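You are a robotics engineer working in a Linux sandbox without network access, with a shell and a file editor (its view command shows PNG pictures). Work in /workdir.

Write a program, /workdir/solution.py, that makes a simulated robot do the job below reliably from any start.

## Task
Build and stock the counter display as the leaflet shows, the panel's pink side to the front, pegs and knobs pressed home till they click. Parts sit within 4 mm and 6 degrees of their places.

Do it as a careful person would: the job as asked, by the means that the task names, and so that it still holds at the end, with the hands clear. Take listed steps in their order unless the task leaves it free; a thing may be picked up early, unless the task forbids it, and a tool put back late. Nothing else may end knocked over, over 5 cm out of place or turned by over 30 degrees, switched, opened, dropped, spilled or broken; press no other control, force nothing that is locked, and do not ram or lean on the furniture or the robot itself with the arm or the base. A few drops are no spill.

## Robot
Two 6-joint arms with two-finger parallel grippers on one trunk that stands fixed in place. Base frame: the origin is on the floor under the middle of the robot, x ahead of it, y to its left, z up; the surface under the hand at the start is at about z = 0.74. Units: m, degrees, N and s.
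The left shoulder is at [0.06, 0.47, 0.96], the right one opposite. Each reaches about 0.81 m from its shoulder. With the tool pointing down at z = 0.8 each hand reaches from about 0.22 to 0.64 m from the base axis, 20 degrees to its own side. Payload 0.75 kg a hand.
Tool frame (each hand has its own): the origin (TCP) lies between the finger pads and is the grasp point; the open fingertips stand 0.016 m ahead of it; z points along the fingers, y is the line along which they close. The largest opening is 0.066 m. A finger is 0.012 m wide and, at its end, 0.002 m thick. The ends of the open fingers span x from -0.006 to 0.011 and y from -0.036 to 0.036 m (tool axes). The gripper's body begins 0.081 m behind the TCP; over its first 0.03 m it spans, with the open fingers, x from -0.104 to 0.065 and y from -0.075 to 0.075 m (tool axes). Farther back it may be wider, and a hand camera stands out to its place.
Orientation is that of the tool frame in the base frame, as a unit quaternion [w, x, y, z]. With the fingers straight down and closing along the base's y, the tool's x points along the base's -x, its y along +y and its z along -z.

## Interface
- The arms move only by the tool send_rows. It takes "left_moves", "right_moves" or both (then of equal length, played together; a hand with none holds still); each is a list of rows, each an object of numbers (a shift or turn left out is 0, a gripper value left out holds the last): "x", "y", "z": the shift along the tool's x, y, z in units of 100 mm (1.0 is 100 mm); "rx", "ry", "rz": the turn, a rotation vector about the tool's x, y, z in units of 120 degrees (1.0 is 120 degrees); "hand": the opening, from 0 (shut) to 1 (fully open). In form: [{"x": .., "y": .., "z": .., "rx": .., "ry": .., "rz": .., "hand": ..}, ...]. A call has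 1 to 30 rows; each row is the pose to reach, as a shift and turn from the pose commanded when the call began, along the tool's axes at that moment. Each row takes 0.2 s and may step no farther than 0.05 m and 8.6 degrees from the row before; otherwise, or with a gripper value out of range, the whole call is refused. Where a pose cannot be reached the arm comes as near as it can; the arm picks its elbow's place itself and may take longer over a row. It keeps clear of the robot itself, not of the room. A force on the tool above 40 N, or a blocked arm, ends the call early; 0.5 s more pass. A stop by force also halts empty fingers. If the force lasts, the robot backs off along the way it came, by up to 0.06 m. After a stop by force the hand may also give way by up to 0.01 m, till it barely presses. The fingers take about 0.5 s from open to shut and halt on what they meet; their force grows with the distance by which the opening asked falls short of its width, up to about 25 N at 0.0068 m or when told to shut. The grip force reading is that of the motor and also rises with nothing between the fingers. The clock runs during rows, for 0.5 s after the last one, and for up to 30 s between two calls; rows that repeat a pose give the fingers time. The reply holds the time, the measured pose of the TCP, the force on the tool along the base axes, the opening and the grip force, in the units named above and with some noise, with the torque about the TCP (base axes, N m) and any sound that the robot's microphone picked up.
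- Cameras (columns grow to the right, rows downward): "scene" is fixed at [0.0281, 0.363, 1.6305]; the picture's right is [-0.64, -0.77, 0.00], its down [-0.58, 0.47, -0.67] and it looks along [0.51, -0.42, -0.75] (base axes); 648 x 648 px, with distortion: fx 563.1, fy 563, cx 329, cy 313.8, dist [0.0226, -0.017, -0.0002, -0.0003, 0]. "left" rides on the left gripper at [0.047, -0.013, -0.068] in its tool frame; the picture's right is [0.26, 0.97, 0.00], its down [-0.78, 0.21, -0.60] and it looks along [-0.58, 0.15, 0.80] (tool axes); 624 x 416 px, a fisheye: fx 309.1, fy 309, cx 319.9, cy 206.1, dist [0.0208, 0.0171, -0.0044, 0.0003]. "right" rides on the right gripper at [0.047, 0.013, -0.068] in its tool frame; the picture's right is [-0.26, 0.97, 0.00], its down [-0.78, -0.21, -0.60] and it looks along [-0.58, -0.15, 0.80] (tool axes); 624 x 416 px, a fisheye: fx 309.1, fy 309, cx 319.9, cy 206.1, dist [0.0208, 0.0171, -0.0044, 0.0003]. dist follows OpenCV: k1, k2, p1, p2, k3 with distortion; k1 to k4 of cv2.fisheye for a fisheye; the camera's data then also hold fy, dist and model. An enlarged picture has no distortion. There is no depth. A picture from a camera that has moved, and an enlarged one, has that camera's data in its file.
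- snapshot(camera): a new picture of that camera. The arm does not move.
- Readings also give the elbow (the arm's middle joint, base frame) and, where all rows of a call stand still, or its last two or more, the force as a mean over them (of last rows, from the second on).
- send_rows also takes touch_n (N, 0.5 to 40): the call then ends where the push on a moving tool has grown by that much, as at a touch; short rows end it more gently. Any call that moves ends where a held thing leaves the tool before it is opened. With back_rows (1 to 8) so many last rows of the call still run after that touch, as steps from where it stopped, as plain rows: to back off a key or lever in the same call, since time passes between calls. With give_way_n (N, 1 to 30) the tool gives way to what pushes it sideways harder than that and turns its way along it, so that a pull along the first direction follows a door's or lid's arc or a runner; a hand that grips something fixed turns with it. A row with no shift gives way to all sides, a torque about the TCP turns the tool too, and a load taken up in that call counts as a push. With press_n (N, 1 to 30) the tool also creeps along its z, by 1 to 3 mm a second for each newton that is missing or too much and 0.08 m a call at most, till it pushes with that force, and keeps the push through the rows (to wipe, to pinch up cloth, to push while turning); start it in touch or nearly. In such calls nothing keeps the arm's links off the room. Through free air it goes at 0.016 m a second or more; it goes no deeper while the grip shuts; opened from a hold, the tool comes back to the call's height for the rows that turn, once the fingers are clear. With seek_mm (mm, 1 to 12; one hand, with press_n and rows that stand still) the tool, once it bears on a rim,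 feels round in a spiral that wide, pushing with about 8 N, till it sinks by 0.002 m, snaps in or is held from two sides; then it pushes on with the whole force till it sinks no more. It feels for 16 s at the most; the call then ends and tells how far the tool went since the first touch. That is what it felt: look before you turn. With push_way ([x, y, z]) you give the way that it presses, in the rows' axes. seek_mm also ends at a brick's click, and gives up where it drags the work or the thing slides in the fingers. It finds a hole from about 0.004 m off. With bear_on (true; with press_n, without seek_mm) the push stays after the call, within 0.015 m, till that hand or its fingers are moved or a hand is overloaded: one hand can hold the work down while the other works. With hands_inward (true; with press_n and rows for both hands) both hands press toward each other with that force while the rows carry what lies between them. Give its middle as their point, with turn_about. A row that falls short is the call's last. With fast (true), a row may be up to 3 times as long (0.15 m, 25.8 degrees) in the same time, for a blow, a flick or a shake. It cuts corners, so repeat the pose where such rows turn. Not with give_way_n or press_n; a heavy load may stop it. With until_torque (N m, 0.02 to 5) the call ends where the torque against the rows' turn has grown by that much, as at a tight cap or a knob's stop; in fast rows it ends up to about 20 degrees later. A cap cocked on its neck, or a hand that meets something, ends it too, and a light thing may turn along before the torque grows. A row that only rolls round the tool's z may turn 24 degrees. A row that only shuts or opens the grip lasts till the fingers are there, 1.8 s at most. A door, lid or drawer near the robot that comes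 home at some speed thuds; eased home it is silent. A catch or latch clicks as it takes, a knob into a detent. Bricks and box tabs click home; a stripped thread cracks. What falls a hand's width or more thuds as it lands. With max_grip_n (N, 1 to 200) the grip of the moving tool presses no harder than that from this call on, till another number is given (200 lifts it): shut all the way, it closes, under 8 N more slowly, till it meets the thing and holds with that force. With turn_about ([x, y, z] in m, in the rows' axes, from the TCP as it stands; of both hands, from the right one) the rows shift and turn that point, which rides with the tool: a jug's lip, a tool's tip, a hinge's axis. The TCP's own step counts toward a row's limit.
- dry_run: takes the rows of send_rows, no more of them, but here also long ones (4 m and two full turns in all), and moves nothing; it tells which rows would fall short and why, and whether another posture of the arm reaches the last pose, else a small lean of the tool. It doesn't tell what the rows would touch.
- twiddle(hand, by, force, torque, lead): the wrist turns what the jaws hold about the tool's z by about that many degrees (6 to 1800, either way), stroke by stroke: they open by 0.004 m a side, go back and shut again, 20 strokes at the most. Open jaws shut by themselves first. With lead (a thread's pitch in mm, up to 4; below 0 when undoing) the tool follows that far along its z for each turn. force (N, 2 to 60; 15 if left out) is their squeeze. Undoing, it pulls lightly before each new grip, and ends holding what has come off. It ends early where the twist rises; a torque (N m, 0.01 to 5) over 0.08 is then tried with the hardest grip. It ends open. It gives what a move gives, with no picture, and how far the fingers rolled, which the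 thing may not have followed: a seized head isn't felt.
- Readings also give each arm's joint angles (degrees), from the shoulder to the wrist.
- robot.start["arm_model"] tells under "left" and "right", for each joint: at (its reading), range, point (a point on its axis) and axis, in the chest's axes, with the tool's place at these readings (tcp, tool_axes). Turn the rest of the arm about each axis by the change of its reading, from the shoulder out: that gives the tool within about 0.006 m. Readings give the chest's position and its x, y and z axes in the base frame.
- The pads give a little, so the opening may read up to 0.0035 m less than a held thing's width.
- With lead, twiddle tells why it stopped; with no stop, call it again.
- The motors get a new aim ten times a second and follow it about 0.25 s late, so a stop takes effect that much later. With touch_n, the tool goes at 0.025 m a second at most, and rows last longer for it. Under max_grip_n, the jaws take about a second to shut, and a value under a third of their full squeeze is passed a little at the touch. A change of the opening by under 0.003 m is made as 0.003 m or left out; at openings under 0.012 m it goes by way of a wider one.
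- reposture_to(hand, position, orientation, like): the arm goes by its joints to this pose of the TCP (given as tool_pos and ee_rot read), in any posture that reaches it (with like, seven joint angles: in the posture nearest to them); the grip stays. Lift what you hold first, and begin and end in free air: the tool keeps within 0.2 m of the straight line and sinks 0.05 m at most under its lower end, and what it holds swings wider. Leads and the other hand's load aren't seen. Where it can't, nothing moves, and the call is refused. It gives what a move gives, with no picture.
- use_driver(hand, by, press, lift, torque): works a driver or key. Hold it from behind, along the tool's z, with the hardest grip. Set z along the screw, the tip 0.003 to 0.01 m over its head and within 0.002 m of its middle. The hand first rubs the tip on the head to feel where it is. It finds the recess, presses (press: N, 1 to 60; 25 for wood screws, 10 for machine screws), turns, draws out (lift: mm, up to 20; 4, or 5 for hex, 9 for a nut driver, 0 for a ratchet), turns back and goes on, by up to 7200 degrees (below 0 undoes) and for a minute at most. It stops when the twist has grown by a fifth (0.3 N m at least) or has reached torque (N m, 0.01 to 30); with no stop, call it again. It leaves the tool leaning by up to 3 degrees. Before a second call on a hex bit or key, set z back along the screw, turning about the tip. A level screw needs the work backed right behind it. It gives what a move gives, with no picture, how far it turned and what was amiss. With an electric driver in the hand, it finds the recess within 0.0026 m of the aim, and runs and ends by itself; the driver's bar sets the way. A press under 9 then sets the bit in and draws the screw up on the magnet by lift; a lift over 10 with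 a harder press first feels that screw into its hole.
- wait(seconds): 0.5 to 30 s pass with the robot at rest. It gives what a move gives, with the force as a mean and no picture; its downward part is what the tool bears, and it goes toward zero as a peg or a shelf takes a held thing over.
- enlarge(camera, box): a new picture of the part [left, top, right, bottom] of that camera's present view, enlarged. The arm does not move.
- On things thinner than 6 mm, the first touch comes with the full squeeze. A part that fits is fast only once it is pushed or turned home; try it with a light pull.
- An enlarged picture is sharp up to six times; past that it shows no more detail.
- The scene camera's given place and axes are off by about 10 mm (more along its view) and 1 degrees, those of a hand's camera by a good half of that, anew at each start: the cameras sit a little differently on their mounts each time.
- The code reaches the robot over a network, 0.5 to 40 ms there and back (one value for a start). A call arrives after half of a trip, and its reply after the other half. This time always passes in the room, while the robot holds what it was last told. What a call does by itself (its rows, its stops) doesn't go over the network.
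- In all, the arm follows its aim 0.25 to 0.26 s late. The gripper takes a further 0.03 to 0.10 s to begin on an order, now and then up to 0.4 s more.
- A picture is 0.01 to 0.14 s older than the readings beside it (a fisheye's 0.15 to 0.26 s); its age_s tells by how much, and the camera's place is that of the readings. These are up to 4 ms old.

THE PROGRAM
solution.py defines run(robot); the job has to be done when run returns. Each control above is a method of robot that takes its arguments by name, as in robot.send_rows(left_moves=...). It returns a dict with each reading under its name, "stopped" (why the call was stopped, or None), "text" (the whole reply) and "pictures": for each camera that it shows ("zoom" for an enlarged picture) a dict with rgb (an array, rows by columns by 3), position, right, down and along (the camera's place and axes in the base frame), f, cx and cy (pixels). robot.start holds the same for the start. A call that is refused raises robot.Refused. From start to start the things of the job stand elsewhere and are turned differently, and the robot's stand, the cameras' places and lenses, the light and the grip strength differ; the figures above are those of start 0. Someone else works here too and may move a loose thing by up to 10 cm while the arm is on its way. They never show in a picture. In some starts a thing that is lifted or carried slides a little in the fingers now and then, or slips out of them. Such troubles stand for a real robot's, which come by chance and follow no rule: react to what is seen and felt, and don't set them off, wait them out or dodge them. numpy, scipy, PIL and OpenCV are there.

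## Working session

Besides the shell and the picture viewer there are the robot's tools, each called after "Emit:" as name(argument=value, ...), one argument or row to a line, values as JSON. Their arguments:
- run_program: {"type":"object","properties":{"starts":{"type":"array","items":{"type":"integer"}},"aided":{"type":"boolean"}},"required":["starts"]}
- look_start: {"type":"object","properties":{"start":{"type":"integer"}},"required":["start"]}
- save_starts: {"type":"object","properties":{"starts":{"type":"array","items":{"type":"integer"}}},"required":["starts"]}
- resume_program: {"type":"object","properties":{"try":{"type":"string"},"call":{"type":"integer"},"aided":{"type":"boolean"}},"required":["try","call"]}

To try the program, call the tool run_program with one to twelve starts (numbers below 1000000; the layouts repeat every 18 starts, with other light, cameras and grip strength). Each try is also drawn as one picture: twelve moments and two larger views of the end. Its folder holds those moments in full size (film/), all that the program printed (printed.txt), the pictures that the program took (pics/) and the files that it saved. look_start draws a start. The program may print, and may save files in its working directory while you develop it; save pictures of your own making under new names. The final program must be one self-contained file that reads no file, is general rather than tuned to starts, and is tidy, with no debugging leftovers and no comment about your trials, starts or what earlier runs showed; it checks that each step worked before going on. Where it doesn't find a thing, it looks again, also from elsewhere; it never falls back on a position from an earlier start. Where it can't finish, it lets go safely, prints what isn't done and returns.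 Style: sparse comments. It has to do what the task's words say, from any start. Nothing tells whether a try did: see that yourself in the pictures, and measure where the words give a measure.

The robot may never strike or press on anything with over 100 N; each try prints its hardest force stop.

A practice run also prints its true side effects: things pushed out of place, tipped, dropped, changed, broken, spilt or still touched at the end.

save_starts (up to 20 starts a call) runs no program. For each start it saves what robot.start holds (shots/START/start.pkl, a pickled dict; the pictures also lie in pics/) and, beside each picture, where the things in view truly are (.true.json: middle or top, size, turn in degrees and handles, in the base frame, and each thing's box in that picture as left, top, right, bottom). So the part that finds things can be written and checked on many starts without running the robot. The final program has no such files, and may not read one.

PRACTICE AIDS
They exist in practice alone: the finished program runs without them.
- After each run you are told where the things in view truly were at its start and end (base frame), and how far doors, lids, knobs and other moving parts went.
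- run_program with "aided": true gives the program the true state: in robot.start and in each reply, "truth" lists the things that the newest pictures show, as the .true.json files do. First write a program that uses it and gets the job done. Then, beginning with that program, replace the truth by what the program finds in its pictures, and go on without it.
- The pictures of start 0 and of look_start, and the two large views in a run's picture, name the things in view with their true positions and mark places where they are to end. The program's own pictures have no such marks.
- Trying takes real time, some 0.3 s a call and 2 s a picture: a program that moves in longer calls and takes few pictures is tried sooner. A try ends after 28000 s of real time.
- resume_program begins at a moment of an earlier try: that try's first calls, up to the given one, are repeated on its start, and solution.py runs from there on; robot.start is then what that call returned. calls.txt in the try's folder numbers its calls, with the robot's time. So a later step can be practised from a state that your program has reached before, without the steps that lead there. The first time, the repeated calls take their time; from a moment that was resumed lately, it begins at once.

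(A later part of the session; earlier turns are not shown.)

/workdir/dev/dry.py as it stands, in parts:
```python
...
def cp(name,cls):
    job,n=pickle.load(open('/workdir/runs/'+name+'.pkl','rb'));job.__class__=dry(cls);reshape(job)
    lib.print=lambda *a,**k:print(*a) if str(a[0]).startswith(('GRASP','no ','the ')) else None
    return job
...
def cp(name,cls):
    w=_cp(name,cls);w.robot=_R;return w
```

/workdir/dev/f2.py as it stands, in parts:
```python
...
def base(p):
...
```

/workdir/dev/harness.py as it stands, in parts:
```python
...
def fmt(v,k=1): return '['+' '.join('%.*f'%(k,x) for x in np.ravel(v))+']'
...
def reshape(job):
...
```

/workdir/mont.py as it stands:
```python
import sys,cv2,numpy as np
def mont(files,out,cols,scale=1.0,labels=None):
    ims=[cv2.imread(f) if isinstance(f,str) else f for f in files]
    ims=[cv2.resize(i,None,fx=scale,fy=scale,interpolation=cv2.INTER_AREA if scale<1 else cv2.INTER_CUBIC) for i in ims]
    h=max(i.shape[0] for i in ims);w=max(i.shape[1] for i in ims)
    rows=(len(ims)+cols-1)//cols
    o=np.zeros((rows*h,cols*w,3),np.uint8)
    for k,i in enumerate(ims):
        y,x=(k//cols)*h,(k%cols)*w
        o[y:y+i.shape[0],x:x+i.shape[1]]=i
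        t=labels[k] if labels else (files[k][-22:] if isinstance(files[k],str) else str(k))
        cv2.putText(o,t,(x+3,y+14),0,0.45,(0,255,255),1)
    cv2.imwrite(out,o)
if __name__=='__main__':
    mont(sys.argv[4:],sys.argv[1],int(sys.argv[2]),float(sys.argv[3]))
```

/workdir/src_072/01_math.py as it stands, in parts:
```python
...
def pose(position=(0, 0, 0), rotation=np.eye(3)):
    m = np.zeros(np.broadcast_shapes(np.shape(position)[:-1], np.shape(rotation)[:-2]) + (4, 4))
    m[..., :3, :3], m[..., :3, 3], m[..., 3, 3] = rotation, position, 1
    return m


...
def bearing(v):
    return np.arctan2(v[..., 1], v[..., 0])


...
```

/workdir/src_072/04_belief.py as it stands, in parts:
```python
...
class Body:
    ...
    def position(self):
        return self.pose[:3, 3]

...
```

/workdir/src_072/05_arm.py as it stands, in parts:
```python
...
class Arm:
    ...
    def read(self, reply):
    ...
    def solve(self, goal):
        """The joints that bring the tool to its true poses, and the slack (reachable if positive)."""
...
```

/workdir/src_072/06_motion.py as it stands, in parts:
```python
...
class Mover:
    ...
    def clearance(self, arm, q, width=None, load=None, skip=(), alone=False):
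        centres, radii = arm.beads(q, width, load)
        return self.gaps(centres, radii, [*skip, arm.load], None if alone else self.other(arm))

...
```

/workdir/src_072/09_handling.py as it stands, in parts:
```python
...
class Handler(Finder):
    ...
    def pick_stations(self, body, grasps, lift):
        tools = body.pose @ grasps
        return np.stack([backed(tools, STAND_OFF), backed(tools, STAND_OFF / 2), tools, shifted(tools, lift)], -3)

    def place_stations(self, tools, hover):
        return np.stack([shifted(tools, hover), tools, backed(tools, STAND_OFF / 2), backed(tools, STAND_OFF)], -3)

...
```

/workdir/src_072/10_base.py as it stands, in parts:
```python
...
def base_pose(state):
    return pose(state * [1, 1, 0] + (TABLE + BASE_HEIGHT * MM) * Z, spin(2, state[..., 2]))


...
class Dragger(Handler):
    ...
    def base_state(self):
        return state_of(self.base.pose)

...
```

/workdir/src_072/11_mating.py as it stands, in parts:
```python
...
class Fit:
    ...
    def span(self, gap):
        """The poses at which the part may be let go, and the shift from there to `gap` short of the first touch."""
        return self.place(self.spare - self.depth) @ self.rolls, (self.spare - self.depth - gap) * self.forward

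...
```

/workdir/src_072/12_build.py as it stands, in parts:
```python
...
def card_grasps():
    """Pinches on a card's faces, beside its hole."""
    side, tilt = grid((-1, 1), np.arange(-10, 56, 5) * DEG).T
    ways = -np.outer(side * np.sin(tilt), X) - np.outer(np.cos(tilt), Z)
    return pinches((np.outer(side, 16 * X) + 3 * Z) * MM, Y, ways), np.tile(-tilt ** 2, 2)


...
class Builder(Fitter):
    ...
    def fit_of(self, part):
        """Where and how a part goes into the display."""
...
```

```bash
cd /workdir; cat /tmp/pk.py; python3 /tmp/pk.py 073; cat src/03_vision.py
```

```text
import re,glob,sys,collections
for f in sorted(glob.glob('/workdir/runs/%s*/log.txt'%sys.argv[1])):
    step='';c=collections.OrderedDict();t={}
    for l in open(f):
        if l.startswith('STEP'): step=l.split()[1];c[step]=0
        if '> pecked' in l: c[step]+=1
    print(f[14:25],' '.join('%s:%d'%(k[:7],v) for k,v in c.items() if v>1))
073_start73 peg1:4 peg4:2 leftkno:8
073_start74 
073_start77 leftpos:7 header:14
073_start79 peg2:4 header:8 rightkn:3 blacktu:2
073_start84 leftpos:2
073_start85 peg2:2 oranget:2
073_start86 rightpo:2 panel:2 peg4:2 header:3 rightkn:3
073_start87 rightkn:4
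073_start88 peg1:2 peg3:2 leftkno:2 rightkn:2
073_start89 rightpo:4 leftpos:2 panel:2
073_start90 leftpos:2 peg2:12
073_start91 peg1:5

# ---------------------------------------------------------------- pictures

TABLE_COLOUR = np.array([0.795, 1.0, 0.835])
COLOURS = {  # hue and its half width, then the ranges of saturation and brightness
    "pink": (338, 15, 0.22, 0.85, 0.15, 9), "red": (357, 9, 0.55, 9, 0.15, 9),
    "orange": (27, 17, 0.33, 9, 0.35, 9), "wood": (34, 17, 0.27, 0.70, 0.10, 9),
    "yellow": (50, 11, 0.62, 9, 0.20, 9), "green": (106, 19, 0.36, 9, 0.25, 9),
    "blue": (208, 17, 0.45, 9, 0.15, 9), "purple": (268, 22, 0.38, 9, 0.12, 9),
    "pale wood": (34, 24, 0.10, 0.70, 0.10, 9), "white": (0, 999, -9, 0.13, 0.42, 9),
    "steel": (0, 999, -9, 0.13, 0.22, 9), "black": (0, 999, -9, 0.16, -9, 9), "finger": (0, 999, -9, 9, -9, 0.26)}


def likeness(hsv, colour):
    hue, width, s0, s1, v0, v1 = COLOURS[colour]
    h, s, v = hsv[..., 0], hsv[..., 1], hsv[..., 2]
    margins = ((width - abs((h - hue + 180) % 360 - 180)) / 8, (s - s0) / 0.08, (s1 - s) / 0.08,
               (v - v0) / 0.1, (v1 - v) / 0.1)
    return np.clip(0.5 + np.min(margins, axis=0), 0, 1)


def camera_pose(picture):
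    u, _, v = np.linalg.svd(np.column_stack([picture["right"], picture["down"], picture["along"]]))
    return pose(picture["position"], u @ v)


class View:
    """One picture with its lens; points are in the camera's own axes."""

    def __init__(self, picture, gain=1.0):
        self.rgb = np.minimum(picture["rgb"] * (gain / 255), np.min(gain)).astype(np.float32)
        self.height, self.width = self.rgb.shape[:2]
        self.focal = np.array([picture["f"], picture.get("fy", picture["f"])])
        self.middle = np.array([picture["cx"], picture["cy"]])
        self.fisheye = picture.get("model") == "fisheye"
        self.dist = np.asarray(picture.get("dist", np.zeros(4)), float)
        self.hsv = cv2.cvtColor(cv2.GaussianBlur(self.rgb, (0, 0), 0.8), cv2.COLOR_RGB2HSV)
        self.colour = self.likeness = None

    def reduced(self, factor):
        """The same view with pixels that are larger by the factor."""
        if factor < 1.2:
            return self
        small = copy.copy(self)
        small.rgb = cv2.resize(self.rgb, None, fx=1 / factor, fy=1 / factor, interpolation=cv2.INTER_AREA)
        small.height, small.width = small.rgb.shape[:2]
        small.focal, small.middle = self.focal / factor, (self.middle + 0.5) / factor - 0.5
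        small.hsv, small.colour = cv2.cvtColor(small.rgb, cv2.COLOR_RGB2HSV), None
        return small

    def _bend(self, radius):
        k = self.dist
        if self.fisheye:
            t2 = radius ** 2
            return radius * (1 + t2 * (k[0] + t2 * (k[1] + t2 * (k[2] + t2 * k[3]))))
        r2 = np.minimum(radius ** 2, 2.5)
        return radius * (1 + r2 * (k[0] + r2 * k[1]))

    def project(self, points):
        side = np.maximum(norm(points[..., :2]), 1e-12)
        depth = points[..., 2]
        radius = np.minimum(np.arctan2(side, depth), 1.6) if self.fisheye else side / np.maximum(depth, 1e-4)
        return points[..., :2] * (self._bend(radius) / side)[..., None] * self.focal + self.middle

    def shows(self, pixels, border=3):
        inside = ((pixels >= border) & (pixels <= [self.width - 1 - border, self.height - 1 - border])).all(-1)
        return inside & (norm(pixels - self.middle) < 1.08 * self.focal[0]) if self.fisheye else inside

    def like(self, colour):
        if colour != self.colour:
            self.colour, self.likeness = colour, likeness(self.hsv, colour).astype(np.float32)
        return self.likeness

    def layers(self, colour, shiny, levels, window):
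        """Likeness, its slope and the colour slope's tensor in a window, at blurs that double with the level."""
        image = np.dstack([self.like(colour)[window], np.sqrt(self.rgb[window])])
        for _ in range(levels + 1):
            blurred = cv2.GaussianBlur(image, (0, 0), 1.0)
            if shiny:
                blurred[..., 1:] = 2 * (blurred - cv2.GaussianBlur(image, (0, 0), 2.0))[..., 1:]
            gx, gy = (cv2.Sobel(blurred, cv2.CV_32F, *order) * 0.375 for order in ((1, 0), (0, 1)))
            tensor = [np.einsum("ijk,ijk->ij", a[..., 1:], b[..., 1:]) for a, b in ((gx, gx), (gx, gy), (gy, gy))]
            yield np.dstack([cv2.dilate(blurred[..., 0], np.ones((3, 3))), gx[..., 0], gy[..., 0]] + tensor)
            image = cv2.pyrDown(image)

    def sample(self, image, pixels):
        pixels = pixels.astype(np.float32)
        return cv2.remap(image, pixels[..., 0], pixels[..., 1], cv2.INTER_LINEAR, borderMode=cv2.BORDER_REPLICATE)


class Sight:
    """The edges of a shape that a view should show, if the shape lies at `place` before the camera."""

    def __init__(self, view, shape, place, hidden, most=420):
        self.view, self.shape = view, shape
        eye = inv(place)[:3, 3]
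        marks, groups = shape.outline(eye)
        to_eye = unit(eye - marks[:, 0])
        facing = (marks[:, 2:] * to_eye[:, None]).sum(-1) > 0
        pixels = view.project(apply(place, marks[:, 0]))
        keep = np.flatnonzero(facing.any(1) & view.shows(pixels) & (norm(np.cross(marks[:, 1], to_eye)) > 0.15))
        step = 3.0
        while True:
            cells = np.column_stack([groups[keep], pixels[keep] // step])
            keep = keep[np.unique(cells, axis=0, return_index=True)[1]]
            if len(keep) <= 1.5 * most:
                break
            step *= 1.5
        lifted = marks[keep, 0] + 4e-4 * unit(marks[keep, 2] + marks[keep, 3])
        covered = hidden(apply(place, lifted))
        for solid in shape.solids:
            covered |= solid.blocks(lifted, eye)
        keep = keep[~covered]
        self.marks, self.groups, self.border = marks[keep], groups[keep], ~facing[keep].all(1)
        self.index = keep
        self.move(place)

    def move(self, place):
        """Pixels, outward normals and how the pixels follow a twist of the shape."""
        point, tangent, first, second = self.marks.transpose(1, 0, 2)
        self.pixels = self.view.project(apply(place, point))
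        slope = np.stack([self.view.project(apply(place, point + 1e-5 * e)) - self.pixels for e in (X, Y, Z)], -1) * 1e5
        self.along = unit((slope @ tangent[..., None])[..., 0])
        self.normals = self.along[:, ::-1] * [1, -1]
        outward = (slope @ (first + second)[..., None])[..., 0]
        self.normals *= np.where((outward * self.normals).sum(1) < 0, -1, 1)[:, None]
        self.follow = np.concatenate([slope, np.cross(point[:, None], slope)], -1)
        self.across = (self.normals[:, None] @ self.follow)[:, 0]

    def search(self, spread, by_colour):
        """The twist, of those that `spread` allows, that best lays the edges on the picture."""
        values, vectors = np.linalg.eigh(spread)
        root = vectors * np.sqrt(np.maximum(values, 1e-14))
        some = RNG.permutation(len(self.pixels))[:170]
        follow, across = self.follow[some] @ root, self.across[some] @ root
        nx, ny = self.normals[some].T
        weights = np.array([0 * nx, -nx * self.border[some], -ny * self.border[some]], np.float32).T
        squares = np.array([nx * nx, 2 * nx * ny, ny * ny], np.float32).T
        scatter = 1.3 * np.sqrt((across ** 2).sum(1).mean())
        if scatter < 1.5:
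            return np.zeros(6)
        guesses = np.vstack([np.zeros(6), 1.3 * RNG.normal(size=(1400, 6))])
        level = int(np.clip(np.log2(max(scatter, 1) / 2.2), 0, 5))
        low = np.maximum(self.pixels.min(0) - 4 * scatter - 8, 0).astype(int)
        high = (self.pixels.max(0) + 4 * scatter + 8).astype(int)
        shiny = self.shape.shiny
        pyramid = list(self.view.layers(self.shape.colour, shiny, level, np.s_[low[1]:high[1], low[0]:high[0]]))
        for level in [level] + [k for k in range(level, -1, -1) for _ in range(2)]:
            layers = pyramid[level]
            moved = (guesses @ follow.reshape(-1, 6).T).reshape(len(guesses), -1, 2)
            at = np.rint((self.pixels[some] - low + moved) / 2 ** level).astype(int)
            got = layers[np.clip(at[..., 1], 0, layers.shape[0] - 1), np.clip(at[..., 0], 0, layers.shape[1] - 1)]
            sharp = np.maximum((got[..., 3:] * squares).sum(-1), 0)
            sharp *= sharp / (got[..., 3] + got[..., 5] + 1e-6)
            score = by_colour * (level > 1 or not shiny) * np.clip((got[..., :3] * weights).sum(-1), -0.3, 0.8) \
                + np.maximum(0.3 + 0.7 * got[..., 0], shiny) * np.sqrt(sharp) / (np.sqrt(sharp) + 0.07)
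            best = guesses[np.argsort(0.003 * (guesses ** 2).sum(1) - score.mean(1))[:24]]
            blur = np.linalg.inv(np.eye(6) * 3 + across.T @ across / len(some) * 6 / (1.1 * 2 ** level) ** 2)
            noise = RNG.multivariate_normal(np.zeros(6), blur + 0.15 * np.cov(best.T), 600, method="eigh")
            guesses = np.vstack([best, best[RNG.integers(0, 24, 600)] + noise])
        return root @ best[0]

    def measure(self, reach):
        """For each mark, how far the nearest clear edge lies along its normal, and how clear it is."""
        steps = np.arange(-reach - 1.5, reach + 1.6, 0.5)
        line = self.pixels[:, None] + steps[:, None] * self.normals[:, None]
        colour = np.mean([self.view.sample(self.view.rgb, line + k * self.along[:, None]) for k in (-1.5, 0, 1.5)], 0)
        change = colour[:, 4:] - colour[:, :-4]
        abrupt = 2 * (unit(change) * (change - cv2.GaussianBlur(change, (0, 1), 4.0))).sum(-1).clip(0)
        contrast = (abrupt if self.shape.shiny else norm(change)) / (0.25 + colour.mean((1, 2)))[:, None]
        peak = (contrast[:, 1:-1] >= contrast[:, :-2]) & (contrast[:, 1:-1] > contrast[:, 2:])
        steps = steps[3:-3]
        pick = np.argmax(peak * np.sqrt(contrast[:, 1:-1]) * np.exp(-0.5 * (steps / reach) ** 2), axis=1)
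        rows = np.arange(len(pick))
        a, b, c = (contrast[rows, pick + k] for k in range(3))
        found = steps[pick] + 0.25 * np.clip((c - a) / (2 * b - a - c + 1e-9), -1, 1)
        sides = self.pixels[:, None] + (found[:, None] + [-4, -2, 2])[..., None] * self.normals[:, None]
        own = self.view.sample(self.view.like(self.shape.colour), sides)
        own = np.maximum(own[:, :2].max(1), own[:, 2] * ~self.border).clip(0.7 * self.shape.shiny)
        return found, peak[rows, pick] * np.clip((b - 0.035) / 0.09, 0, 1) * (0.25 + 0.75 * own)


def match(view, shape, place, spread, hidden):
    """Fits a shape to a view. Gives the evidence on its twist (matrix, vector), the share of its
    edges that the picture bears out, and their number."""
    sight, best = Sight(view, shape, place, hidden), None
    for by_colour in (0.7, 0.0) * (1 + shape.shiny) if len(sight.pixels) >= 12 else ():
        found = polish(view, shape, place, spread, hidden, sight.search(spread, by_colour))
        if found and (not best or found[2] > best[2] + 0.05 * (not shape.shiny)):
            best = found
        if not best or not 0.3 < best[2] < 0.75 + 0.1 * shape.shiny:
            break
    return best


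def polish(view, shape, place, spread, hidden, twist):
    sight = Sight(view, shape, place @ nudge(twist), hidden)
    if len(sight.pixels) < 12:
        return None
    _, group, counts = np.unique(sight.groups, return_inverse=True, return_counts=True)
    variance = (0.35 ** 2 + (0.1 * MM * norm(sight.across[:, :3])) ** 2) * (1 + counts[group] / 4)
    halo = 0.0  # bright things look a little larger
    for reach, scale in ((4, 2.0), (3, 1.2), (2, 0.8), (2, 0.6)):
        found, clear = sight.measure(reach)
        rows = np.column_stack([sight.across, sight.border])
        wanted = found + sight.across @ twist
        for _ in range(3):
            miss = wanted - rows @ np.r_[twist, halo]
            weight = clear / (1 + (miss / scale) ** 2) ** 1.5 / variance
            h, g = rows.T @ (rows * weight[:, None]), rows.T @ (weight * wanted)
            h[6, 6] += 1 / 0.3 ** 2
            info, pull = h[:6, :6] - np.outer(h[6, :6], h[6, :6]) / h[6, 6], g[:6] - h[6, :6] * g[6] / h[6, 6]
            twist = spread @ np.linalg.solve(np.eye(6) + info @ spread, pull)
            halo = (g[6] - h[6, :6] @ twist) / h[6, 6]
        sight.move(place @ nudge(twist))
    good = np.minimum(2 * clear, 1) * (abs(miss) < 1.2)
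    sight.good = good
    return info, pull, good.mean(), good.sum(), twist, sight
```

```bash
cd /workdir; ./lg 073_start90 | awk '/^STEP peg2/{f=1} f' | grep "see \|> seen\|> regarded\|pecked" | head -40 | cut -c1-150
```

```text
   see 0361_079_r peg 0.85 217 [1.3 0.2 -1.4][-0.0 0.1 0.0]
   see 0363_080_r peg 0.84 232 [0.6 -0.0 0.2][0.0 0.1 -0.0]
   see 0377_081_l base 0.99 170 [-0.9 1.9 -0.5][0.0 0.1 0.1]
   see 0377_081_l panel 0.96 179 [0.2 0.7 0.2][-0.3 0.1 -0.0]
   see 0377_081_l peg 0.86 109 [-0.8 0.5 1.8][0.7 -0.5 0.0]
   see 0378_082_r peg 0.89 145 [0.5 0.2 0.4][0.0 0.2 -0.1]
   see 0377_081_l peg 0.86 106 [-1.0 0.6 1.7][0.7 -1.1 0.3]
   see 0378_082_r peg 0.89 139 [0.8 0.2 0.2][-0.1 0.8 0.7]
   see 0377_081_l peg 0.87 112 [-0.7 9.2 1.7][0.7 -0.7 -0.6]
   see 0378_082_r peg 0.90 141 [0.6 0.3 0.2][0.1 0.4 0.1]
   see 0377_081_l peg 0.88 110 [-0.7 -8.1 1.7][0.7 -0.5 0.2]
   see 0378_082_r peg 0.89 148 [0.6 0.0 0.2][-0.1 0.2 -0.3]
  > regarded peg aside [0.0 -0.7 1.0] gaps [22.7] sd [0.51 0.73 0.42] tilt [0.4 -0.3 -0.2]
   see 0381_083_l panel 0.96 162 [0.2 0.2 0.5][-0.2 -0.0 -0.0]
   see 0381_083_l peg 0.94 166 [0.1 0.7 0.2][-0.1 0.1 0.0]
   see 0382_084_r panel 0.75 116 [-1.5 -1.9 0.3][0.4 0.1 0.1]
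   see 0382_084_r peg 0.85 146 [-0.1 0.1 0.3][-0.0 -0.1 -0.1]
  > seen peg aside [0.0 -0.4 0.2] gaps [6.8] sd [0.19 0.43 0.26] tilt [0.1 -0.3 0.2]
  > pecked peg aside [0.0 0.3 -1.1] gaps [-4.3] sd [0.34 0.51 0.37] tilt [-0.1 -0.0 -0.3]
   see 0388_085_l panel 0.99 138 [-0.0 3.7 0.1][-1.6 0.0 -0.1]
   see 0388_085_l peg 0.96 181 [0.0 -0.2 -0.1][-0.0 -0.0 -0.0]
  > seen peg aside [-0.0 0.4 -1.4] gaps [-1.0] sd [0.37 0.52 0.31] tilt [-1.5 0.8 -0.3]
   see 0391_086_l panel 0.95 169 [0.1 -3.4 0.0][1.5 -0.0 -0.0]
   see 0391_086_l peg 0.94 171 [-0.0 -0.1 -0.2][0.1 0.1 0.0]
   see 0392_087_r panel 0.95 120 [-0.0 -0.8 -0.2][0.1 0.0 -0.1]
   see 0392_087_r peg 0.88 155 [0.0 0.0 0.7][-0.0 -0.1 -0.0]
  > seen peg aside [0.0 0.4 -0.6] gaps [8.7] sd [0.19 0.41 0.24] tilt [1.3 -0.6 -0.1]
  > pecked peg aside [0.0 0.6 -1.3] gaps [-3.0] sd [0.33 0.47 0.35] tilt [0.0 0.3 -0.2]
   see 0398_088_l panel 0.98 136 [0.0 1.8 0.0][-0.8 -0.0 0.0]
   see 0398_088_l peg 0.94 172 [0.1 0.2 -0.2][0.0 -0.0 -0.0]
  > seen peg aside [-0.0 0.6 -1.2] gaps [-1.4] sd [0.36 0.49 0.30] tilt [-0.6 0.7 -0.2]
   see 0401_089_l panel 0.86 151 [-0.0 -1.5 -0.1][0.6 0.0 -0.0]
   see 0401_089_l peg 0.91 166 [-0.0 -0.1 -0.1][-0.0 0.0 -0.0]
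   see 0402_090_r panel 0.93 116 [-0.0 -0.8 -0.2][0.1 0.0 -0.1]
   see 0402_090_r peg 0.83 150 [0.1 0.1 0.8][-0.0 0.0 0.0]
  > seen peg aside [0.0 0.1 -1.2] gaps [11.4] sd [0.19 0.41 0.24] tilt [1.1 -0.5 -0.2]
  > pecked peg aside [0.0 -1.2 -1.2] gaps [-3.6] sd [0.32 0.47 0.34] tilt [-0.0 -0.2 -0.3]
   see 0406_091_l panel 0.98 141 [-0.3 3.4 -0.1][-1.4 -0.1 -0.1]
   see 0406_091_l peg 0.94 176 [-0.0 0.3 -0.3][-0.4 -0.2 -0.1]
  > seen peg aside [-0.0 -1.7 -0.9] gaps [-0.4] sd [0.35 0.48 0.29] tilt [-1.6 0.5 -0.3]
```

```bash
cd /workdir; python3 mont.py v/a.png 3 0.75 runs/073_start90/ov/0381_083_l.jpg runs/073_start90/ov/0382_084_r.jpg runs/073_start90/ov/0388_085_l.jpg runs/073_start90/ov/0392_087_r.jpg runs/073_start90/ov/0398_088_l.jpg runs/073_start90/ov/0406_091_l.jpg
```

```text
(no output)
```

View /workdir/v/a.png

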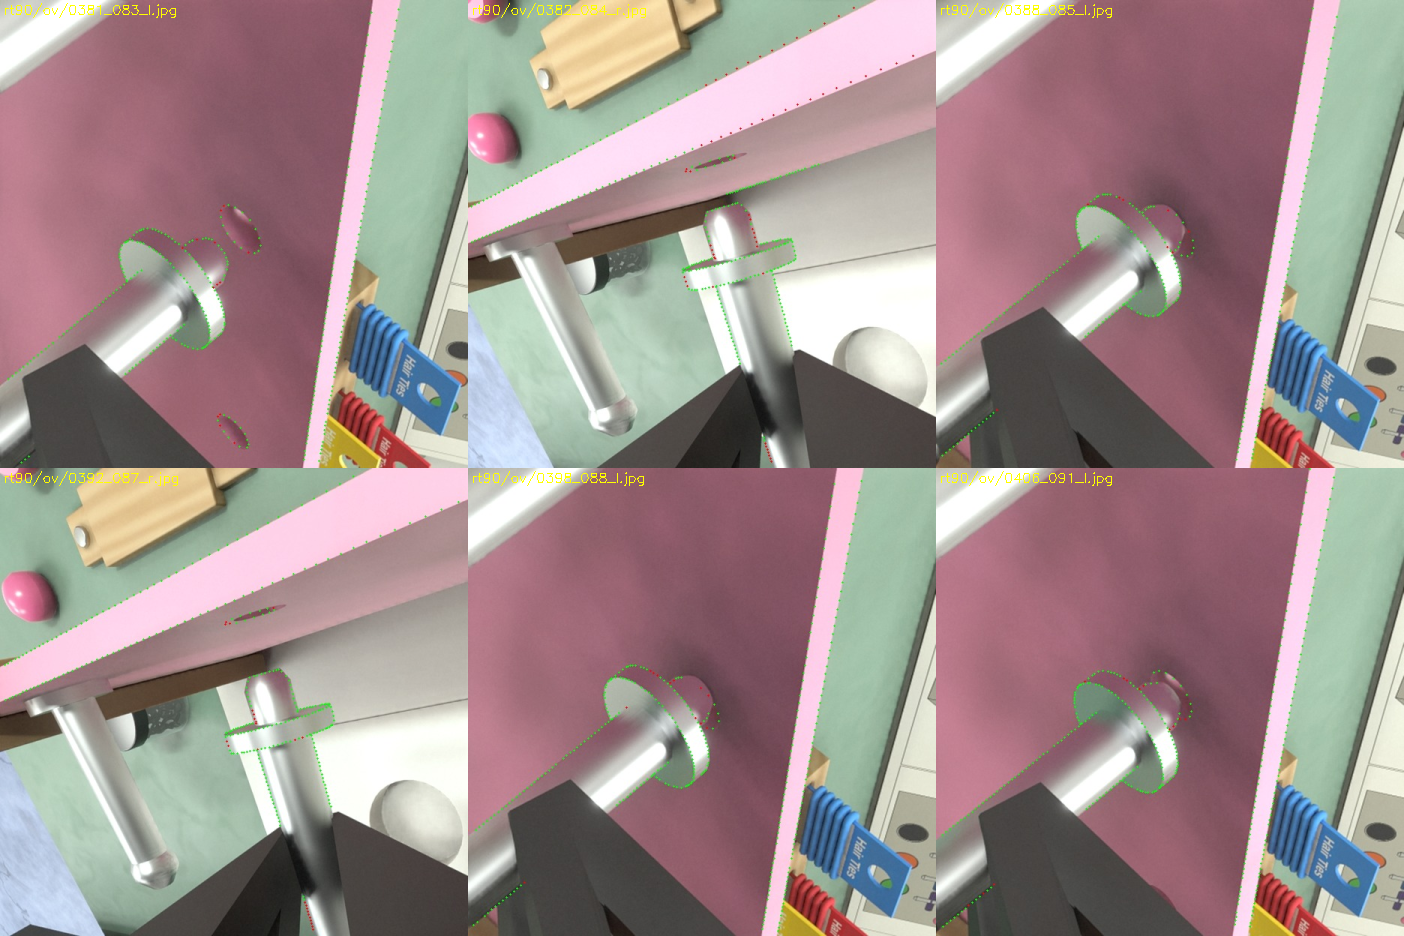

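```bash
cd /workdir; cat > /tmp/pg.py <<'E'
import re,glob,sys
import numpy as np
def nums(s): return [float(x) for x in re.findall(r'-?\d+\.?\d*',s)]
rows=[]
for f in sorted(sum([glob.glob('/workdir/runs/%s*/log.txt'%a) for a in sys.argv[1:]],[])):
    step='';seen=None;pr=[];own=[]
    L=open(f).read().split('\n')
    for i,l in enumerate(L):
        if l.startswith('STEP'): step=l.split()[1]
        if not step.startswith('peg'): continue
        if '> seen' in l: seen=nums(l)
        if '> press' in l: pr.append(nums(l))
        if pr and (l.startswith('the peg does not click') or '> left' in l):
            ok='> left' in l
            print(f[14:25],step,'ok ' if ok else 'NO ','seen',seen[1:4],'first',pr[0][2:5],'last',pr[-1][0],pr[-1][2:5],'x-brace',[round(p[2]-p[5],1) for p in pr]);rows.append((int(step[3]),ok,*seen[1:4],*pr[0][2:5],pr[-1][0],*pr[-1][2:5]));pr=[]
r=np.array(rows)
for k in range(1,5):
    for ok in (1,0):
        m=(r[:,0]==k)&(r[:,1]==ok)
        if m.any(): print(k,ok,m.sum(),r[m,2:].mean(0).round(1),r[m,2:].std(0).round(1))
E
python3 /tmp/pg.py 073 | cut -c5-190
```

```text
start73 peg1 NO  seen [0.7, 0.1, -0.8] first [-0.2, 1.7, -0.1] last 22.0 [-0.6, 2.9, -0.4] x-brace [0.0, 0.2, 0.0, 0.0, 0.0, 0.0, 0.2, 0.4, 0.4]
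start73 peg1 ok  seen [1.1, -0.1, -0.1] first [-0.1, 1.5, -0.3] last 17.0 [5.0, 0.5, -0.3] x-brace [0.0, 1.8, 2.1, 2.4, 3.5, 4.6, 7.9]
start73 peg2 ok  seen [0.1, 0.2, 0.6] first [-0.2, 1.0, 0.1] last 17.0 [5.7, 0.8, -0.3] x-brace [0.1, 1.5, 2.4, 2.6, 3.5, 4.3, 7.5]
start73 peg3 ok  seen [-0.5, -0.2, 0.2] first [-0.2, 0.3, -0.4] last 14.5 [4.9, -0.1, 0.2] x-brace [-0.1, 1.3, 2.2, 3.7, 4.3, 7.7]
start73 peg4 NO  seen [1.0, 0.1, -2.5] first [-0.1, 1.2, -1.0] last 22.0 [0.2, 2.2, -1.1] x-brace [0.0, 0.1, 0.2, 0.2, 0.3, 0.3, 0.2, 0.0, 0.0]
start73 peg4 ok  seen [0.2, 0.6, 0.4] first [0.1, 0.6, 0.2] last 14.5 [4.6, 1.4, 0.5] x-brace [0.4, 1.3, 1.8, 3.3, 4.0, 7.4]
start77 peg1 ok  seen [1.0, 0.1, 0.5] first [-0.1, 2.0, 0.0] last 17.0 [4.2, 2.0, 0.3] x-brace [0.0, 0.2, 0.3, 0.8, 2.3, 2.6, 6.0]
start77 peg2 ok  seen [0.4, 0.3, 0.5] first [-0.2, 1.0, -0.1] last 17.0 [5.6, 1.0, -0.3] x-brace [0.0, 1.3, 2.1, 2.6, 3.6, 4.1, 6.4]
start77 peg3 ok  seen [0.9, 0.2, -2.1] first [-0.1, 1.8, 0.1] last 17.0 [4.1, 2.3, 0.4] x-brace [0.4, 1.2, 1.7, 2.0, 3.0, 3.5, 6.8]
start77 peg4 ok  seen [0.1, 0.2, 0.8] first [-0.1, 0.6, -0.0] last 14.5 [3.7, 0.6, 0.2] x-brace [0.0, 1.8, 2.4, 3.6, 4.8, 7.8]
start79 peg1 ok  seen [-0.1, -0.0, 0.0] first [0.4, 0.1, -0.1] last 17.0 [5.3, 0.5, -0.4] x-brace [0.6, 1.6, 2.0, 2.5, 4.2, 4.4, 8.0]
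start79 peg2 ok  seen [-0.6, -0.4, 0.3] first [0.5, 0.4, -0.9] last 14.5 [5.8, -0.1, -1.6] x-brace [0.6, 1.3, 2.0, 3.0, 4.1, 7.5]
start79 peg3 ok  seen [0.4, -0.2, 0.4] first [0.6, 0.8, -0.4] last 14.5 [6.1, 0.6, -0.6] x-brace [0.7, 1.4, 2.2, 3.2, 3.8, 7.9]
start79 peg4 ok  seen [0.1, -0.0, 0.3] first [0.7, 0.0, -0.3] last 14.5 [5.3, 0.6, -0.1] x-brace [0.9, 1.9, 2.3, 3.1, 4.3, 7.6]
start84 peg1 ok  seen [0.5, 0.1, 0.8] first [0.0, 1.4, -0.1] last 17.0 [4.0, 1.6, 0.0] x-brace [0.1, 1.4, 1.9, 2.8, 3.7, 4.2, 7.6]
start84 peg2 ok  seen [0.1, -0.0, 0.8] first [-0.0, 1.9, -0.1] last 17.0 [5.5, 1.4, 0.0] x-brace [0.0, 1.2, 2.3, 2.8, 3.8, 4.9, 7.9]
start84 peg3 ok  seen [0.6, 0.1, -1.4] first [-0.0, 1.5, -0.2] last 17.0 [4.0, 0.5, -0.2] x-brace [0.0, 0.7, 1.5, 1.9, 2.9, 3.4, 6.9]
start84 peg4 ok  seen [0.1, 0.1, 0.5] first [0.1, 1.3, -0.1] last 17.0 [3.7, 1.1, -0.0] x-brace [0.1, 1.0, 1.5, 2.8, 3.1, 3.7, 7.2]
start85 peg1 ok  seen [0.6, -0.4, -0.5] first [0.0, 1.8, 0.1] last 17.0 [5.8, 0.5, -0.4] x-brace [0.1, 0.7, 1.4, 1.8, 3.3, 3.9, 7.6]
start85 peg2 ok  seen [0.4, 0.1, 0.7] first [-0.1, 1.1, -0.2] last 17.0 [4.3, 0.3, -0.4] x-brace [0.0, 0.7, 1.7, 2.0, 3.3, 3.7, 7.1]
start85 peg3 ok  seen [-0.0, 0.3, -0.8] first [-0.4, 0.5, 0.2] last 14.5 [5.6, -0.5, -0.4] x-brace [0.1, 1.2, 2.0, 3.6, 4.1, 7.7]
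start85 peg4 ok  seen [0.2, 0.0, 0.6] first [0.1, 0.6, -0.3] last 14.5 [3.3, 0.6, -0.1] x-brace [0.2, 0.8, 1.3, 2.3, 3.1, 6.5]
start86 peg1 ok  seen [-0.1, -0.2, 0.7] first [0.1, 0.1, -0.3] last 17.0 [5.0, 1.3, -0.4] x-brace [0.9, 1.5, 2.0, 2.6, 4.3, 4.5, 8.0]
start86 peg2 ok  seen [0.2, 0.3, 0.6] first [-0.0, 1.0, 0.0] last 17.0 [5.5, 0.8, -0.6] x-brace [0.0, 1.0, 2.0, 2.5, 3.7, 4.1, 7.1]
start86 peg3 ok  seen [-0.1, 0.3, 0.9] first [0.2, 0.1, 0.2] last 14.5 [5.1, 0.7, 0.6] x-brace [0.6, 2.1, 2.6, 3.4, 4.6, 8.3]
start86 peg4 ok  seen [-0.4, 0.4, -3.6] first [0.1, 0.7, 0.1] last 14.5 [3.4, 0.5, -0.1] x-brace [0.2, 1.0, 1.5, 2.4, 3.1, 7.1]
start87 peg1 ok  seen [0.0, 0.1, -0.1] first [-0.1, 0.7, 0.1] last 17.0 [3.7, 0.5, -0.2] x-brace [0.0, 0.5, 1.0, 1.2, 2.6, 3.4, 6.9]
start87 peg2 ok  seen [0.6, -0.3, -0.4] first [-0.0, 1.2, -0.4] last 14.5 [5.6, 0.5, -0.7] x-brace [0.1, 1.1, 1.9, 2.8, 3.3, 7.0]
start87 peg3 ok  seen [0.5, 0.0, 0.7] first [-0.2, 0.8, -0.4] last 14.5 [5.5, 0.3, 0.1] x-brace [0.0, 1.4, 2.2, 3.4, 4.0, 7.4]
start87 peg4 ok  seen [0.9, 0.1, -3.2] first [-0.0, 1.5, -0.5] last 17.0 [4.3, 1.3, -0.5] x-brace [0.1, 1.7, 2.3, 3.6, 3.9, 4.6, 7.9]
start88 peg1 ok  seen [-0.2, -0.0, 0.4] first [-0.0, 1.3, -0.3] last 17.0 [5.3, 0.2, -0.0] x-brace [-0.0, 1.5, 2.2, 2.6, 4.3, 4.6, 7.9]
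start88 peg2 ok  seen [0.0, -0.3, 0.9] first [-0.3, 0.7, -0.2] last 17.0 [5.6, 0.8, -0.4] x-brace [0.0, 1.2, 1.8, 2.2, 3.7, 4.2, 7.8]
start88 peg3 ok  seen [-0.4, 0.1, 0.5] first [-0.0, -0.8, -0.2] last 14.5 [3.7, -0.6, -0.2] x-brace [0.1, 0.9, 0.8, 1.3, 2.7, 6.4]
start88 peg4 ok  seen [-0.2, -0.0, 0.9] first [0.5, -0.3, -0.1] last 17.0 [5.3, -0.5, 0.1] x-brace [0.9, 1.6, 2.4, 3.7, 4.2, 4.6, 8.1]
start89 peg1 ok  seen [1.0, 0.2, 1.1] first [-0.1, 2.2, 0.0] last 17.0 [5.9, 0.2, -0.1] x-brace [-0.1, 1.1, 1.6, 1.9, 3.0, 3.6, 7.6]
start89 peg2 ok  seen [0.8, 0.4, 0.9] first [-0.0, 1.0, -0.0] last 17.0 [4.8, 0.4, 0.0] x-brace [0.1, 1.0, 1.7, 2.4, 3.6, 4.1, 7.2]
start89 peg3 ok  seen [-0.0, -0.3, 0.3] first [-0.0, 0.4, -0.9] last 17.0 [6.6, 0.6, -0.8] x-brace [0.0, 1.2, 2.0, 2.4, 4.3, 4.8, 7.8]
start89 peg4 ok  seen [-0.0, 0.5, -3.0] first [0.5, 0.4, 0.2] last 14.5 [4.9, 0.7, 0.3] x-brace [1.0, 2.0, 2.6, 3.9, 5.1, 8.3]
start90 peg1 ok  seen [1.1, -0.2, -0.1] first [0.1, 2.4, 0.0] last 14.5 [5.6, 2.2, -0.1] x-brace [0.1, 0.5, 1.2, 1.4, 2.8, 6.7]
start90 peg2 NO  seen [-0.3, -0.2, -1.6] first [-0.1, 1.9, -1.6] last 22.0 [1.1, 2.6, -1.8] x-brace [-0.1, 0.0, 0.0, 0.2, 0.1, 0.0, 0.1, 0.5, 3.0]
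start90 peg2 NO  seen [0.5, 0.6, -2.0] first [-0.7, 2.4, 0.0] last 22.0 [2.4, 3.6, 0.8] x-brace [-0.1, 0.4, 0.2, 0.2, 0.0, 0.2, 0.0, 1.4, 3.7]
start90 peg2 NO  seen [1.0, 0.5, -0.1] first [-0.0, 1.7, -0.9] last 22.0 [1.7, 1.9, -0.9] x-brace [0.0, 0.0, 0.1, -0.2, -0.2, 0.3, 0.4, 0.5, 1.7]
start90 peg2 NO  seen [-0.1, -0.4, -1.3] first [-0.2, 2.0, -0.3] last 22.0 [1.2, 3.1, -0.1] x-brace [0.0, -0.2, -0.1, -0.4, -0.4, -0.5, -0.5, 0.2, 1.0]
start90 peg2 NO  seen [0.1, -0.8, -1.0] first [-0.0, 2.3, -0.3] last 22.0 [1.7, 2.4, -0.9] x-brace [0.1, 0.1, 0.4, 0.6, 0.2, 0.3, 0.4, 0.4, 1.9]
start91 peg1 NO  seen [-0.3, -0.1, -0.7] first [-0.3, 1.4, -0.2] last 22.0 [0.4, 1.7, -1.0] x-brace [-0.1, -0.1, -0.4, -0.4, -0.2, -0.3, -0.2, 0.2, 0.9]
start91 peg1 NO  seen [0.9, -0.3, -1.0] first [-0.3, 2.7, 0.0] last 22.0 [0.5, 3.6, -0.5] x-brace [-0.1, 0.1, 0.0, 0.1, 0.3, 0.3, 0.4, 0.3, 0.3]
start91 peg1 NO  seen [-0.0, 0.2, -0.9] first [-0.3, 1.6, -0.2] last 22.0 [1.2, 1.7, -0.2] x-brace [-0.2, 0.0, 0.1, 0.2, 0.6, 0.2, 0.2, 0.2, 1.8]
start91 peg1 NO  seen [-0.2, -0.2, -0.4] first [0.6, 0.0, -0.6] last 14.5 [4.7, 1.5, -0.2] x-brace [0.7, 1.6, 2.2, 3.1, 4.8, 4.3]
10 [ 0.5 -0.   0.3  0.   1.4 -0.1 16.8  5.   1.  -0.2] [0.5 0.2 0.5 0.1 0.8 0.2 0.8 0.7 0.7 0.2]
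5 [ 0.2 -0.1 -0.8 -0.1  1.5 -0.2 20.5  1.2  2.3 -0.5] [0.5 0.2 0.2 0.4 0.9 0.2 3.  1.8 0.8 0.3]
9 [ 0.2  0.   0.5 -0.   1.  -0.2 16.4  5.4  0.7 -0.5] [0.4 0.3 0.4 0.2 0.4 0.3 1.  0.5 0.4 0.5]
5 [ 0.2 -0.1 -1.2 -0.2  2.1 -0.6 22.   1.6  2.7 -0.6] [0.5 0.5 0.6 0.3 0.3 0.6 0.  0.5 0.6 0.9]
9 [ 0.2  0.  -0.1 -0.   0.6 -0.2 15.3  5.1  0.4 -0.1] [0.4 0.2 1.  0.3 0.7 0.3 1.2 0.9 0.8 0.4]
9 [ 0.1  0.2 -0.7  0.2  0.6 -0.1 15.3  4.3  0.7  0. ] [0.3 0.2 1.8 0.3 0.5 0.2 1.2 0.7 0.5 0.3]
1 [ 1.   0.1 -2.5 -0.1  1.2 -1.  22.   0.2  2.2 -1.1] [0. 0. 0. 0. 0. 0. 0. 0. 0. 0.]
```

```bash
cd /workdir; ./l 073_start79 220 | awk '/^STEP header/{f=1} /^STEP leftknob/{f=0} f' | grep -v "^#\|pull" | sed 's/ sd \[[^]]*\]//; s/header aside //; s/ -\?0\.0\]/]/; s/ -\?0\.0 / /' | head -75
```

```text
STEP header t=1300.0 07:36:13
GRASP header left [-20.8 2.1 -10.3] z [0.56 0.29 -0.78] x [0.81 -0.00 0.59] -5.8
  > at header [2.3 1.8 0.1][-0.5 0.2] [11 68 36 40 57 93]
  > taken [308.0 196.1 -1.0 331.6 198.1 -1.0] gaps [-166.4 -160.7] tilt [13.7 -0.6 5.1]
  > regarded [-0.4 -1.1 3.1 -0.9] gaps [25.9 24.3] tilt [0.9 0.4 0.7]
  > seen [0.5 -0.7 1.7 -0.6] gaps [6.5 6.9] tilt [0.1 -0.1 0.3]
  > eased [0.3 -0.6 0.9 -0.6] gaps [3.4 3.5] tilt [0.1 -0.0 0.1]
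  > eased [0.9 0.4 1.4 0.4] gaps [1.9 1.8] tilt [0.1 0.0 0.1]
  > eased [0.2 -0.3 -0.4 -0.4] gaps [2.9 3.1] tilt [-0.1 -0.0 -0.1]
  > pecked [-1.7 -1.7 -4.1 -1.8] gaps [-8.2 -7.4] tilt [-0.1 -0.2 -0.5]
  > seen [-1.2 -1.5 -4.0 -1.6] gaps [-8.1 -7.8] tilt [-0.2 -0.1 -0.6]
  > lead [1.3 0.8]
  > seen [-0.4 1.6 0.9 1.6] gaps [5.5 4.1] tilt [-0.3 0.3 0.3]
  > eased [-0.4 0.6 -0.4 0.6] gaps [3.7 3.7] tilt [-0.6 0.0 -0.0]
  > eased [2.1 0.4 0.8 0.3] gaps [2.3 1.7] tilt [0.3 0.1 -0.3]
  > pecked [1.1 -1.2 1.0 -1.2] gaps [-5.6 -2.9] tilt [0.2 -0.6 -0.0]
  > seen [-0.7 -2.1 1.3 -1.9] gaps [-8.7 1.7] tilt [0.2 -2.2 0.4]
  > lead [0.4 1.0]
  > seen [0.9 -1.7 0.3 -1.7] gaps [7.0 9.1] tilt [-0.1 -0.5 -0.1]
  > eased [-0.6 -0.4 0.3 -0.3] gaps [2.7 2.5] tilt [-0.1 0.0 0.2]
  > eased [0.6 1.2 0.5 1.1] gaps [1.9 1.9] tilt [0.2 -0.0 -0.0]
  > pecked [1.0 0.7 1.0 0.7] gaps [-4.8 -3.2] tilt [0.3 -0.3 -0.0]
  > tracked [0.48 73.90] [0.74 116.06]
  > seen [2.6 2.2 0.2 2.3] gaps [1.3 -10.6] tilt [1.3 2.5 -0.5]
  > lead [-0.5 -0.2]
  > tracked [0.50 81.27] [0.96 155.88]
  > tracked [0.57 12.00] [0.77 17.00]
  > seen [2.1 4.4 -6.4 4.2] gaps [9.5 7.4] tilt [-1.1 0.5 -1.8]
  > eased [-0.3 0.0 -2.7 -0.1] gaps [2.6 2.3] tilt [-0.1 0.1 -0.5]
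  > eased [-1.3 -0.4 -1.0 -0.4] gaps [2.3 2.2] tilt [0.0 0.0 0.1]
  > pecked [-0.3 -1.3 0.3 -1.3] gaps [-4.4 -1.9] tilt [0.0 -0.5 0.1]
  > seen [0.4 -2.5 -0.2 -2.3] gaps [-7.8 2.5] tilt [-0.0 -2.2 -0.1]
  > lead [-0.1 0.6]
  > tracked [0.54 13.00] [0.76 19.00]
  > seen [0.2 -0.1 -1.7 -0.2] gaps [6.6 8.8] tilt [0.1 -0.5 -0.4]
  > eased [-0.2 0.4 -0.5 0.4] gaps [3.7 4.0] tilt [-0.1 -0.0 -0.1]
  > pecked [-0.5 -1.8 -1.3 -1.9] gaps [-5.6 -4.5] tilt [-0.1 -0.2 -0.2]
  > tracked [0.59 10.00] [0.00 0.00]
  > seen [0.6 -3.8 -1.0 -3.5] gaps [-10.8 2.9] tilt [0.0 -2.9 -0.3]
  > lead [0.2 1.5]
  > tracked [0.54 13.00] [0.83 20.00]
  > seen [-1.1 0.2 -0.6 0.2] gaps [6.8 7.7] tilt [-0.1 -0.2 0.1]
  > eased [2.0 2.9 0.7 2.9] gaps [3.2 2.1] tilt [0.3 0.2 -0.3]
  > eased [-0.3 0.7 -0.0 0.7] gaps [0.9 1.9] tilt [-0.1 -0.2 0.1]
  > pecked [0.4 0.7 -1.6 0.7] gaps [-5.9 -4.9] tilt [0.2 -0.2 -0.4]
  > seen [0.8 -1.8 -1.3 -1.5] gaps [-11.8 2.6] tilt [0.3 -3.0 -0.4]
  > lead [0.5 1.4]
  > tracked [0.59 13.00] [0.70 16.00]
  > seen [0.4 -0.0 -0.7 -0.0] gaps [5.8 6.1] tilt [0.3 -0.1 -0.2]
  > eased [-1.0 0.9 -0.6 1.0] gaps [2.8 3.0] tilt [-0.4 -0.0 0.1]
  > eased [-0.1 1.2 -0.8 1.2] gaps [2.4 2.3] tilt [-0.2 0.0 -0.1]
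  > eased [0.8 2.7 -0.8 2.7] gaps [1.5 1.1] tilt [-0.0 0.1 -0.4]
  > eased [1.6 1.5 1.3 1.5] gaps [1.6 1.6] tilt [0.3 -0.0 -0.1]
  > pecked [1.1 -0.1 0.3 -0.1] gaps [-5.3 -4.0] tilt [0.4 -0.3 -0.2]
  > seen [1.2 -2.0 0.3 -1.7] gaps [-10.1 2.5] tilt [0.4 -2.7 -0.2]
  > lead [0.4 1.4]
the header does not go in
  > regarded [-1.9 -3.0 6.6 -2.5] gaps [27.4 26.5] tilt [0.8 0.2 1.8]
  > seen [0.3 -0.6 -0.1 -0.6] gaps [6.1 6.4] tilt [0.0 -0.1 -0.1]
  > eased [0.2 -0.2 0.0 -0.2] gaps [3.3 2.9] tilt [-0.1 0.1 -0.0]
  > pecked [0.3 0.2 -0.6 0.2] gaps [-8.4 -9.8] tilt [-0.2 0.3 -0.2]
  > seen [0.3 -0.2 -0.4 -0.2] gaps [-9.0 -10.4] tilt [0.0 0.3 -0.2]
  > pushed [0.5 -0.2 -0.3 -0.2] gaps [-52.9 -53.4] tilt [-0.2 0.1 -0.2]
  > seen [0.4 -0.4 -0.7 -0.4] gaps [-53.2 -53.4] tilt [-0.3 0.0 -0.2]
  > left header 0.99 218 [-0.1 -0.1 -1.3][0.0 0.1]
CHECKPOINT header 847
```

```bash
cd /workdir; cat > dev/t20.py <<'E'
from dry import *
import sys
w=cp(sys.argv[1],Builder);lib.print=lambda *a,**k:None
card=w.cards[int(sys.argv[2])];print(card.position.round(3),bearing(card.pose[:3,0])/DEG,w.base_state()/[1,1,DEG])
arm=w.right;grasps,bonus=card_grasps()
picks=w.pick_stations(card,grasps,0.035*Z);qp,sp=arm.solve(picks)
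roomp=w.clearance(arm,qp.reshape(-1,6),.017,None,[card],True).reshape(len(grasps),-1)
for st in [WORK,WORK+[0,.013,0],WORK+[.013,0,0],WORK+[-.013,0,0]]:
    w.base.local=base_pose(st);fit=w.fit_of(card);t,h=fit.span(.02)
    S=w.place_stations(t[0]@grasps,h);q,s=arm.solve(S)
    room=w.clearance(arm,q.reshape(-1,6),.017,None,[card],True).reshape(len(grasps),-1)
    print('base',st.round(3))
    for k in np.argsort(-np.minimum(s.min(1),sp.min(1)))[:5]:
        print(fmt(grasps[k,:3,2],2),fmt(grasps[k,:3,0],1),'pick',fmt(sp[k],2),fmt(roomp[k].min()/MM),'place',fmt(s[k],2),fmt(room[k]/MM),fmt(q[k,1]/DEG,0))
E
./py t20.py 073_start73/peg4 0
```

```text
[ 0.628 -0.433  0.812] -90.15969067158875 [  0.3398   0.014  -87.5054]
base [ 0.34   0.012 -1.571]
[-0.34 0.00 -0.94] [-0.9 0.0 0.3] pick [0.31 0.29 0.27 0.31] [27.0] place [0.40 0.32 0.36 0.38] [14.3 4.4 11.7 26.7] [-59 50 43 -8 70 -144]
[-0.42 0.00 -0.91] [0.9 0.0 -0.4] pick [0.29 0.27 0.25 0.29] [27.0] place [0.48 0.36 0.42 0.47] [14.6 4.4 11.7 24.8] [-58 47 49 -12 63 39]
[-0.42 0.00 -0.91] [-0.9 0.0 0.4] pick [0.28 0.27 0.25 0.29] [27.0] place [0.46 0.39 0.44 0.49] [14.5 4.4 11.7 24.8] [-58 46 53 -12 61 -140]
[-0.34 0.00 -0.94] [0.9 0.0 -0.3] pick [0.31 0.30 0.27 0.31] [27.2] place [0.41 0.24 0.26 0.27] [14.3 4.4 11.7 26.7] [-59 52 39 -8 72 35]
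[-0.50 0.00 -0.87] [0.9 0.0 -0.5] pick [0.26 0.25 0.23 0.27] [26.9] place [0.53 0.43 0.48 0.54] [14.8 4.2 10.4 22.6] [-57 44 58 -16 55 43]
base [ 0.34   0.025 -1.571]
[-0.42 0.00 -0.91] [0.9 0.0 -0.4] pick [0.29 0.27 0.25 0.29] [27.0] place [0.43 0.30 0.36 0.41] [14.6 4.4 11.7 24.8] [-59 51 42 -11 66 37]
[-0.42 0.00 -0.91] [-0.9 0.0 0.4] pick [0.28 0.27 0.25 0.29] [27.0] place [0.44 0.33 0.39 0.44] [14.5 4.4 11.7 24.8] [-59 49 47 -11 64 -142]
[-0.50 0.00 -0.87] [0.9 0.0 -0.5] pick [0.26 0.25 0.23 0.27] [26.9] place [0.48 0.38 0.43 0.49] [14.8 4.2 10.4 22.6] [-58 47 52 -16 57 42]
[-0.50 0.00 -0.87] [-0.9 0.0 0.5] pick [0.25 0.24 0.22 0.26] [27.0] place [0.50 0.40 0.46 0.51] [14.8 2.4 9.8 21.8] [-58 45 55 -16 55 -137]
[-0.57 0.00 -0.82] [0.8 0.0 -0.6] pick [0.22 0.21 0.20 0.25] [27.0] place [0.53 0.43 0.49 0.55] [15.1 2.2 9.6 20.1] [-57 43 60 -22 49 47]
base [ 0.353  0.012 -1.571]
[-0.42 0.00 -0.91] [0.9 0.0 -0.4] pick [0.29 0.27 0.25 0.29] [27.0] place [0.45 0.33 0.38 0.43] [14.6 4.4 11.7 24.8] [-57 49 45 -12 65 39]
[-0.42 0.00 -0.91] [-0.9 0.0 0.4] pick [0.28 0.27 0.25 0.29] [27.0] place [0.48 0.36 0.41 0.46] [14.5 4.4 11.7 24.8] [-57 48 49 -12 63 -140]
[-0.34 0.00 -0.94] [-0.9 0.0 0.3] pick [0.31 0.29 0.27 0.31] [27.0] place [0.41 0.24 0.26 0.27] [14.3 4.4 11.7 26.7] [-58 52 38 -8 73 -143]
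[-0.50 0.00 -0.87] [0.9 0.0 -0.5] pick [0.26 0.25 0.23 0.27] [26.9] place [0.50 0.39 0.45 0.50] [14.8 4.2 10.4 22.6] [-56 45 54 -17 57 44]
[-0.50 0.00 -0.87] [-0.9 0.0 0.5] pick [0.25 0.24 0.22 0.26] [27.0] place [0.52 0.42 0.47 0.53] [14.8 2.4 9.8 21.8] [-56 44 57 -17 55 -135]
base [ 0.327  0.012 -1.571]
[-0.34 0.00 -0.94] [0.9 0.0 -0.3] pick [0.31 0.30 0.27 0.31] [27.2] place [0.44 0.32 0.37 0.38] [14.3 4.4 11.7 26.7] [-60 50 43 -7 70 35]
[-0.34 0.00 -0.94] [-0.9 0.0 0.3] pick [0.31 0.29 0.27 0.31] [27.0] place [0.38 0.36 0.40 0.44] [14.3 4.4 11.7 26.7] [-60 48 48 -7 68 -145]
[-0.42 0.00 -0.91] [0.9 0.0 -0.4] pick [0.29 0.27 0.25 0.29] [27.0] place [0.50 0.40 0.45 0.50] [14.6 4.4 11.7 24.8] [-59 45 53 -11 61 38]
[-0.42 0.00 -0.91] [-0.9 0.0 0.4] pick [0.28 0.27 0.25 0.29] [27.0] place [0.44 0.43 0.48 0.51] [14.5 4.4 11.7 24.8] [-59 44 56 -12 59 -141]
[-0.50 0.00 -0.87] [0.9 0.0 -0.5] pick [0.26 0.25 0.23 0.27] [26.9] place [0.55 0.46 0.51 0.57] [14.8 4.2 10.4 22.6] [-58 42 61 -16 53 43]
```

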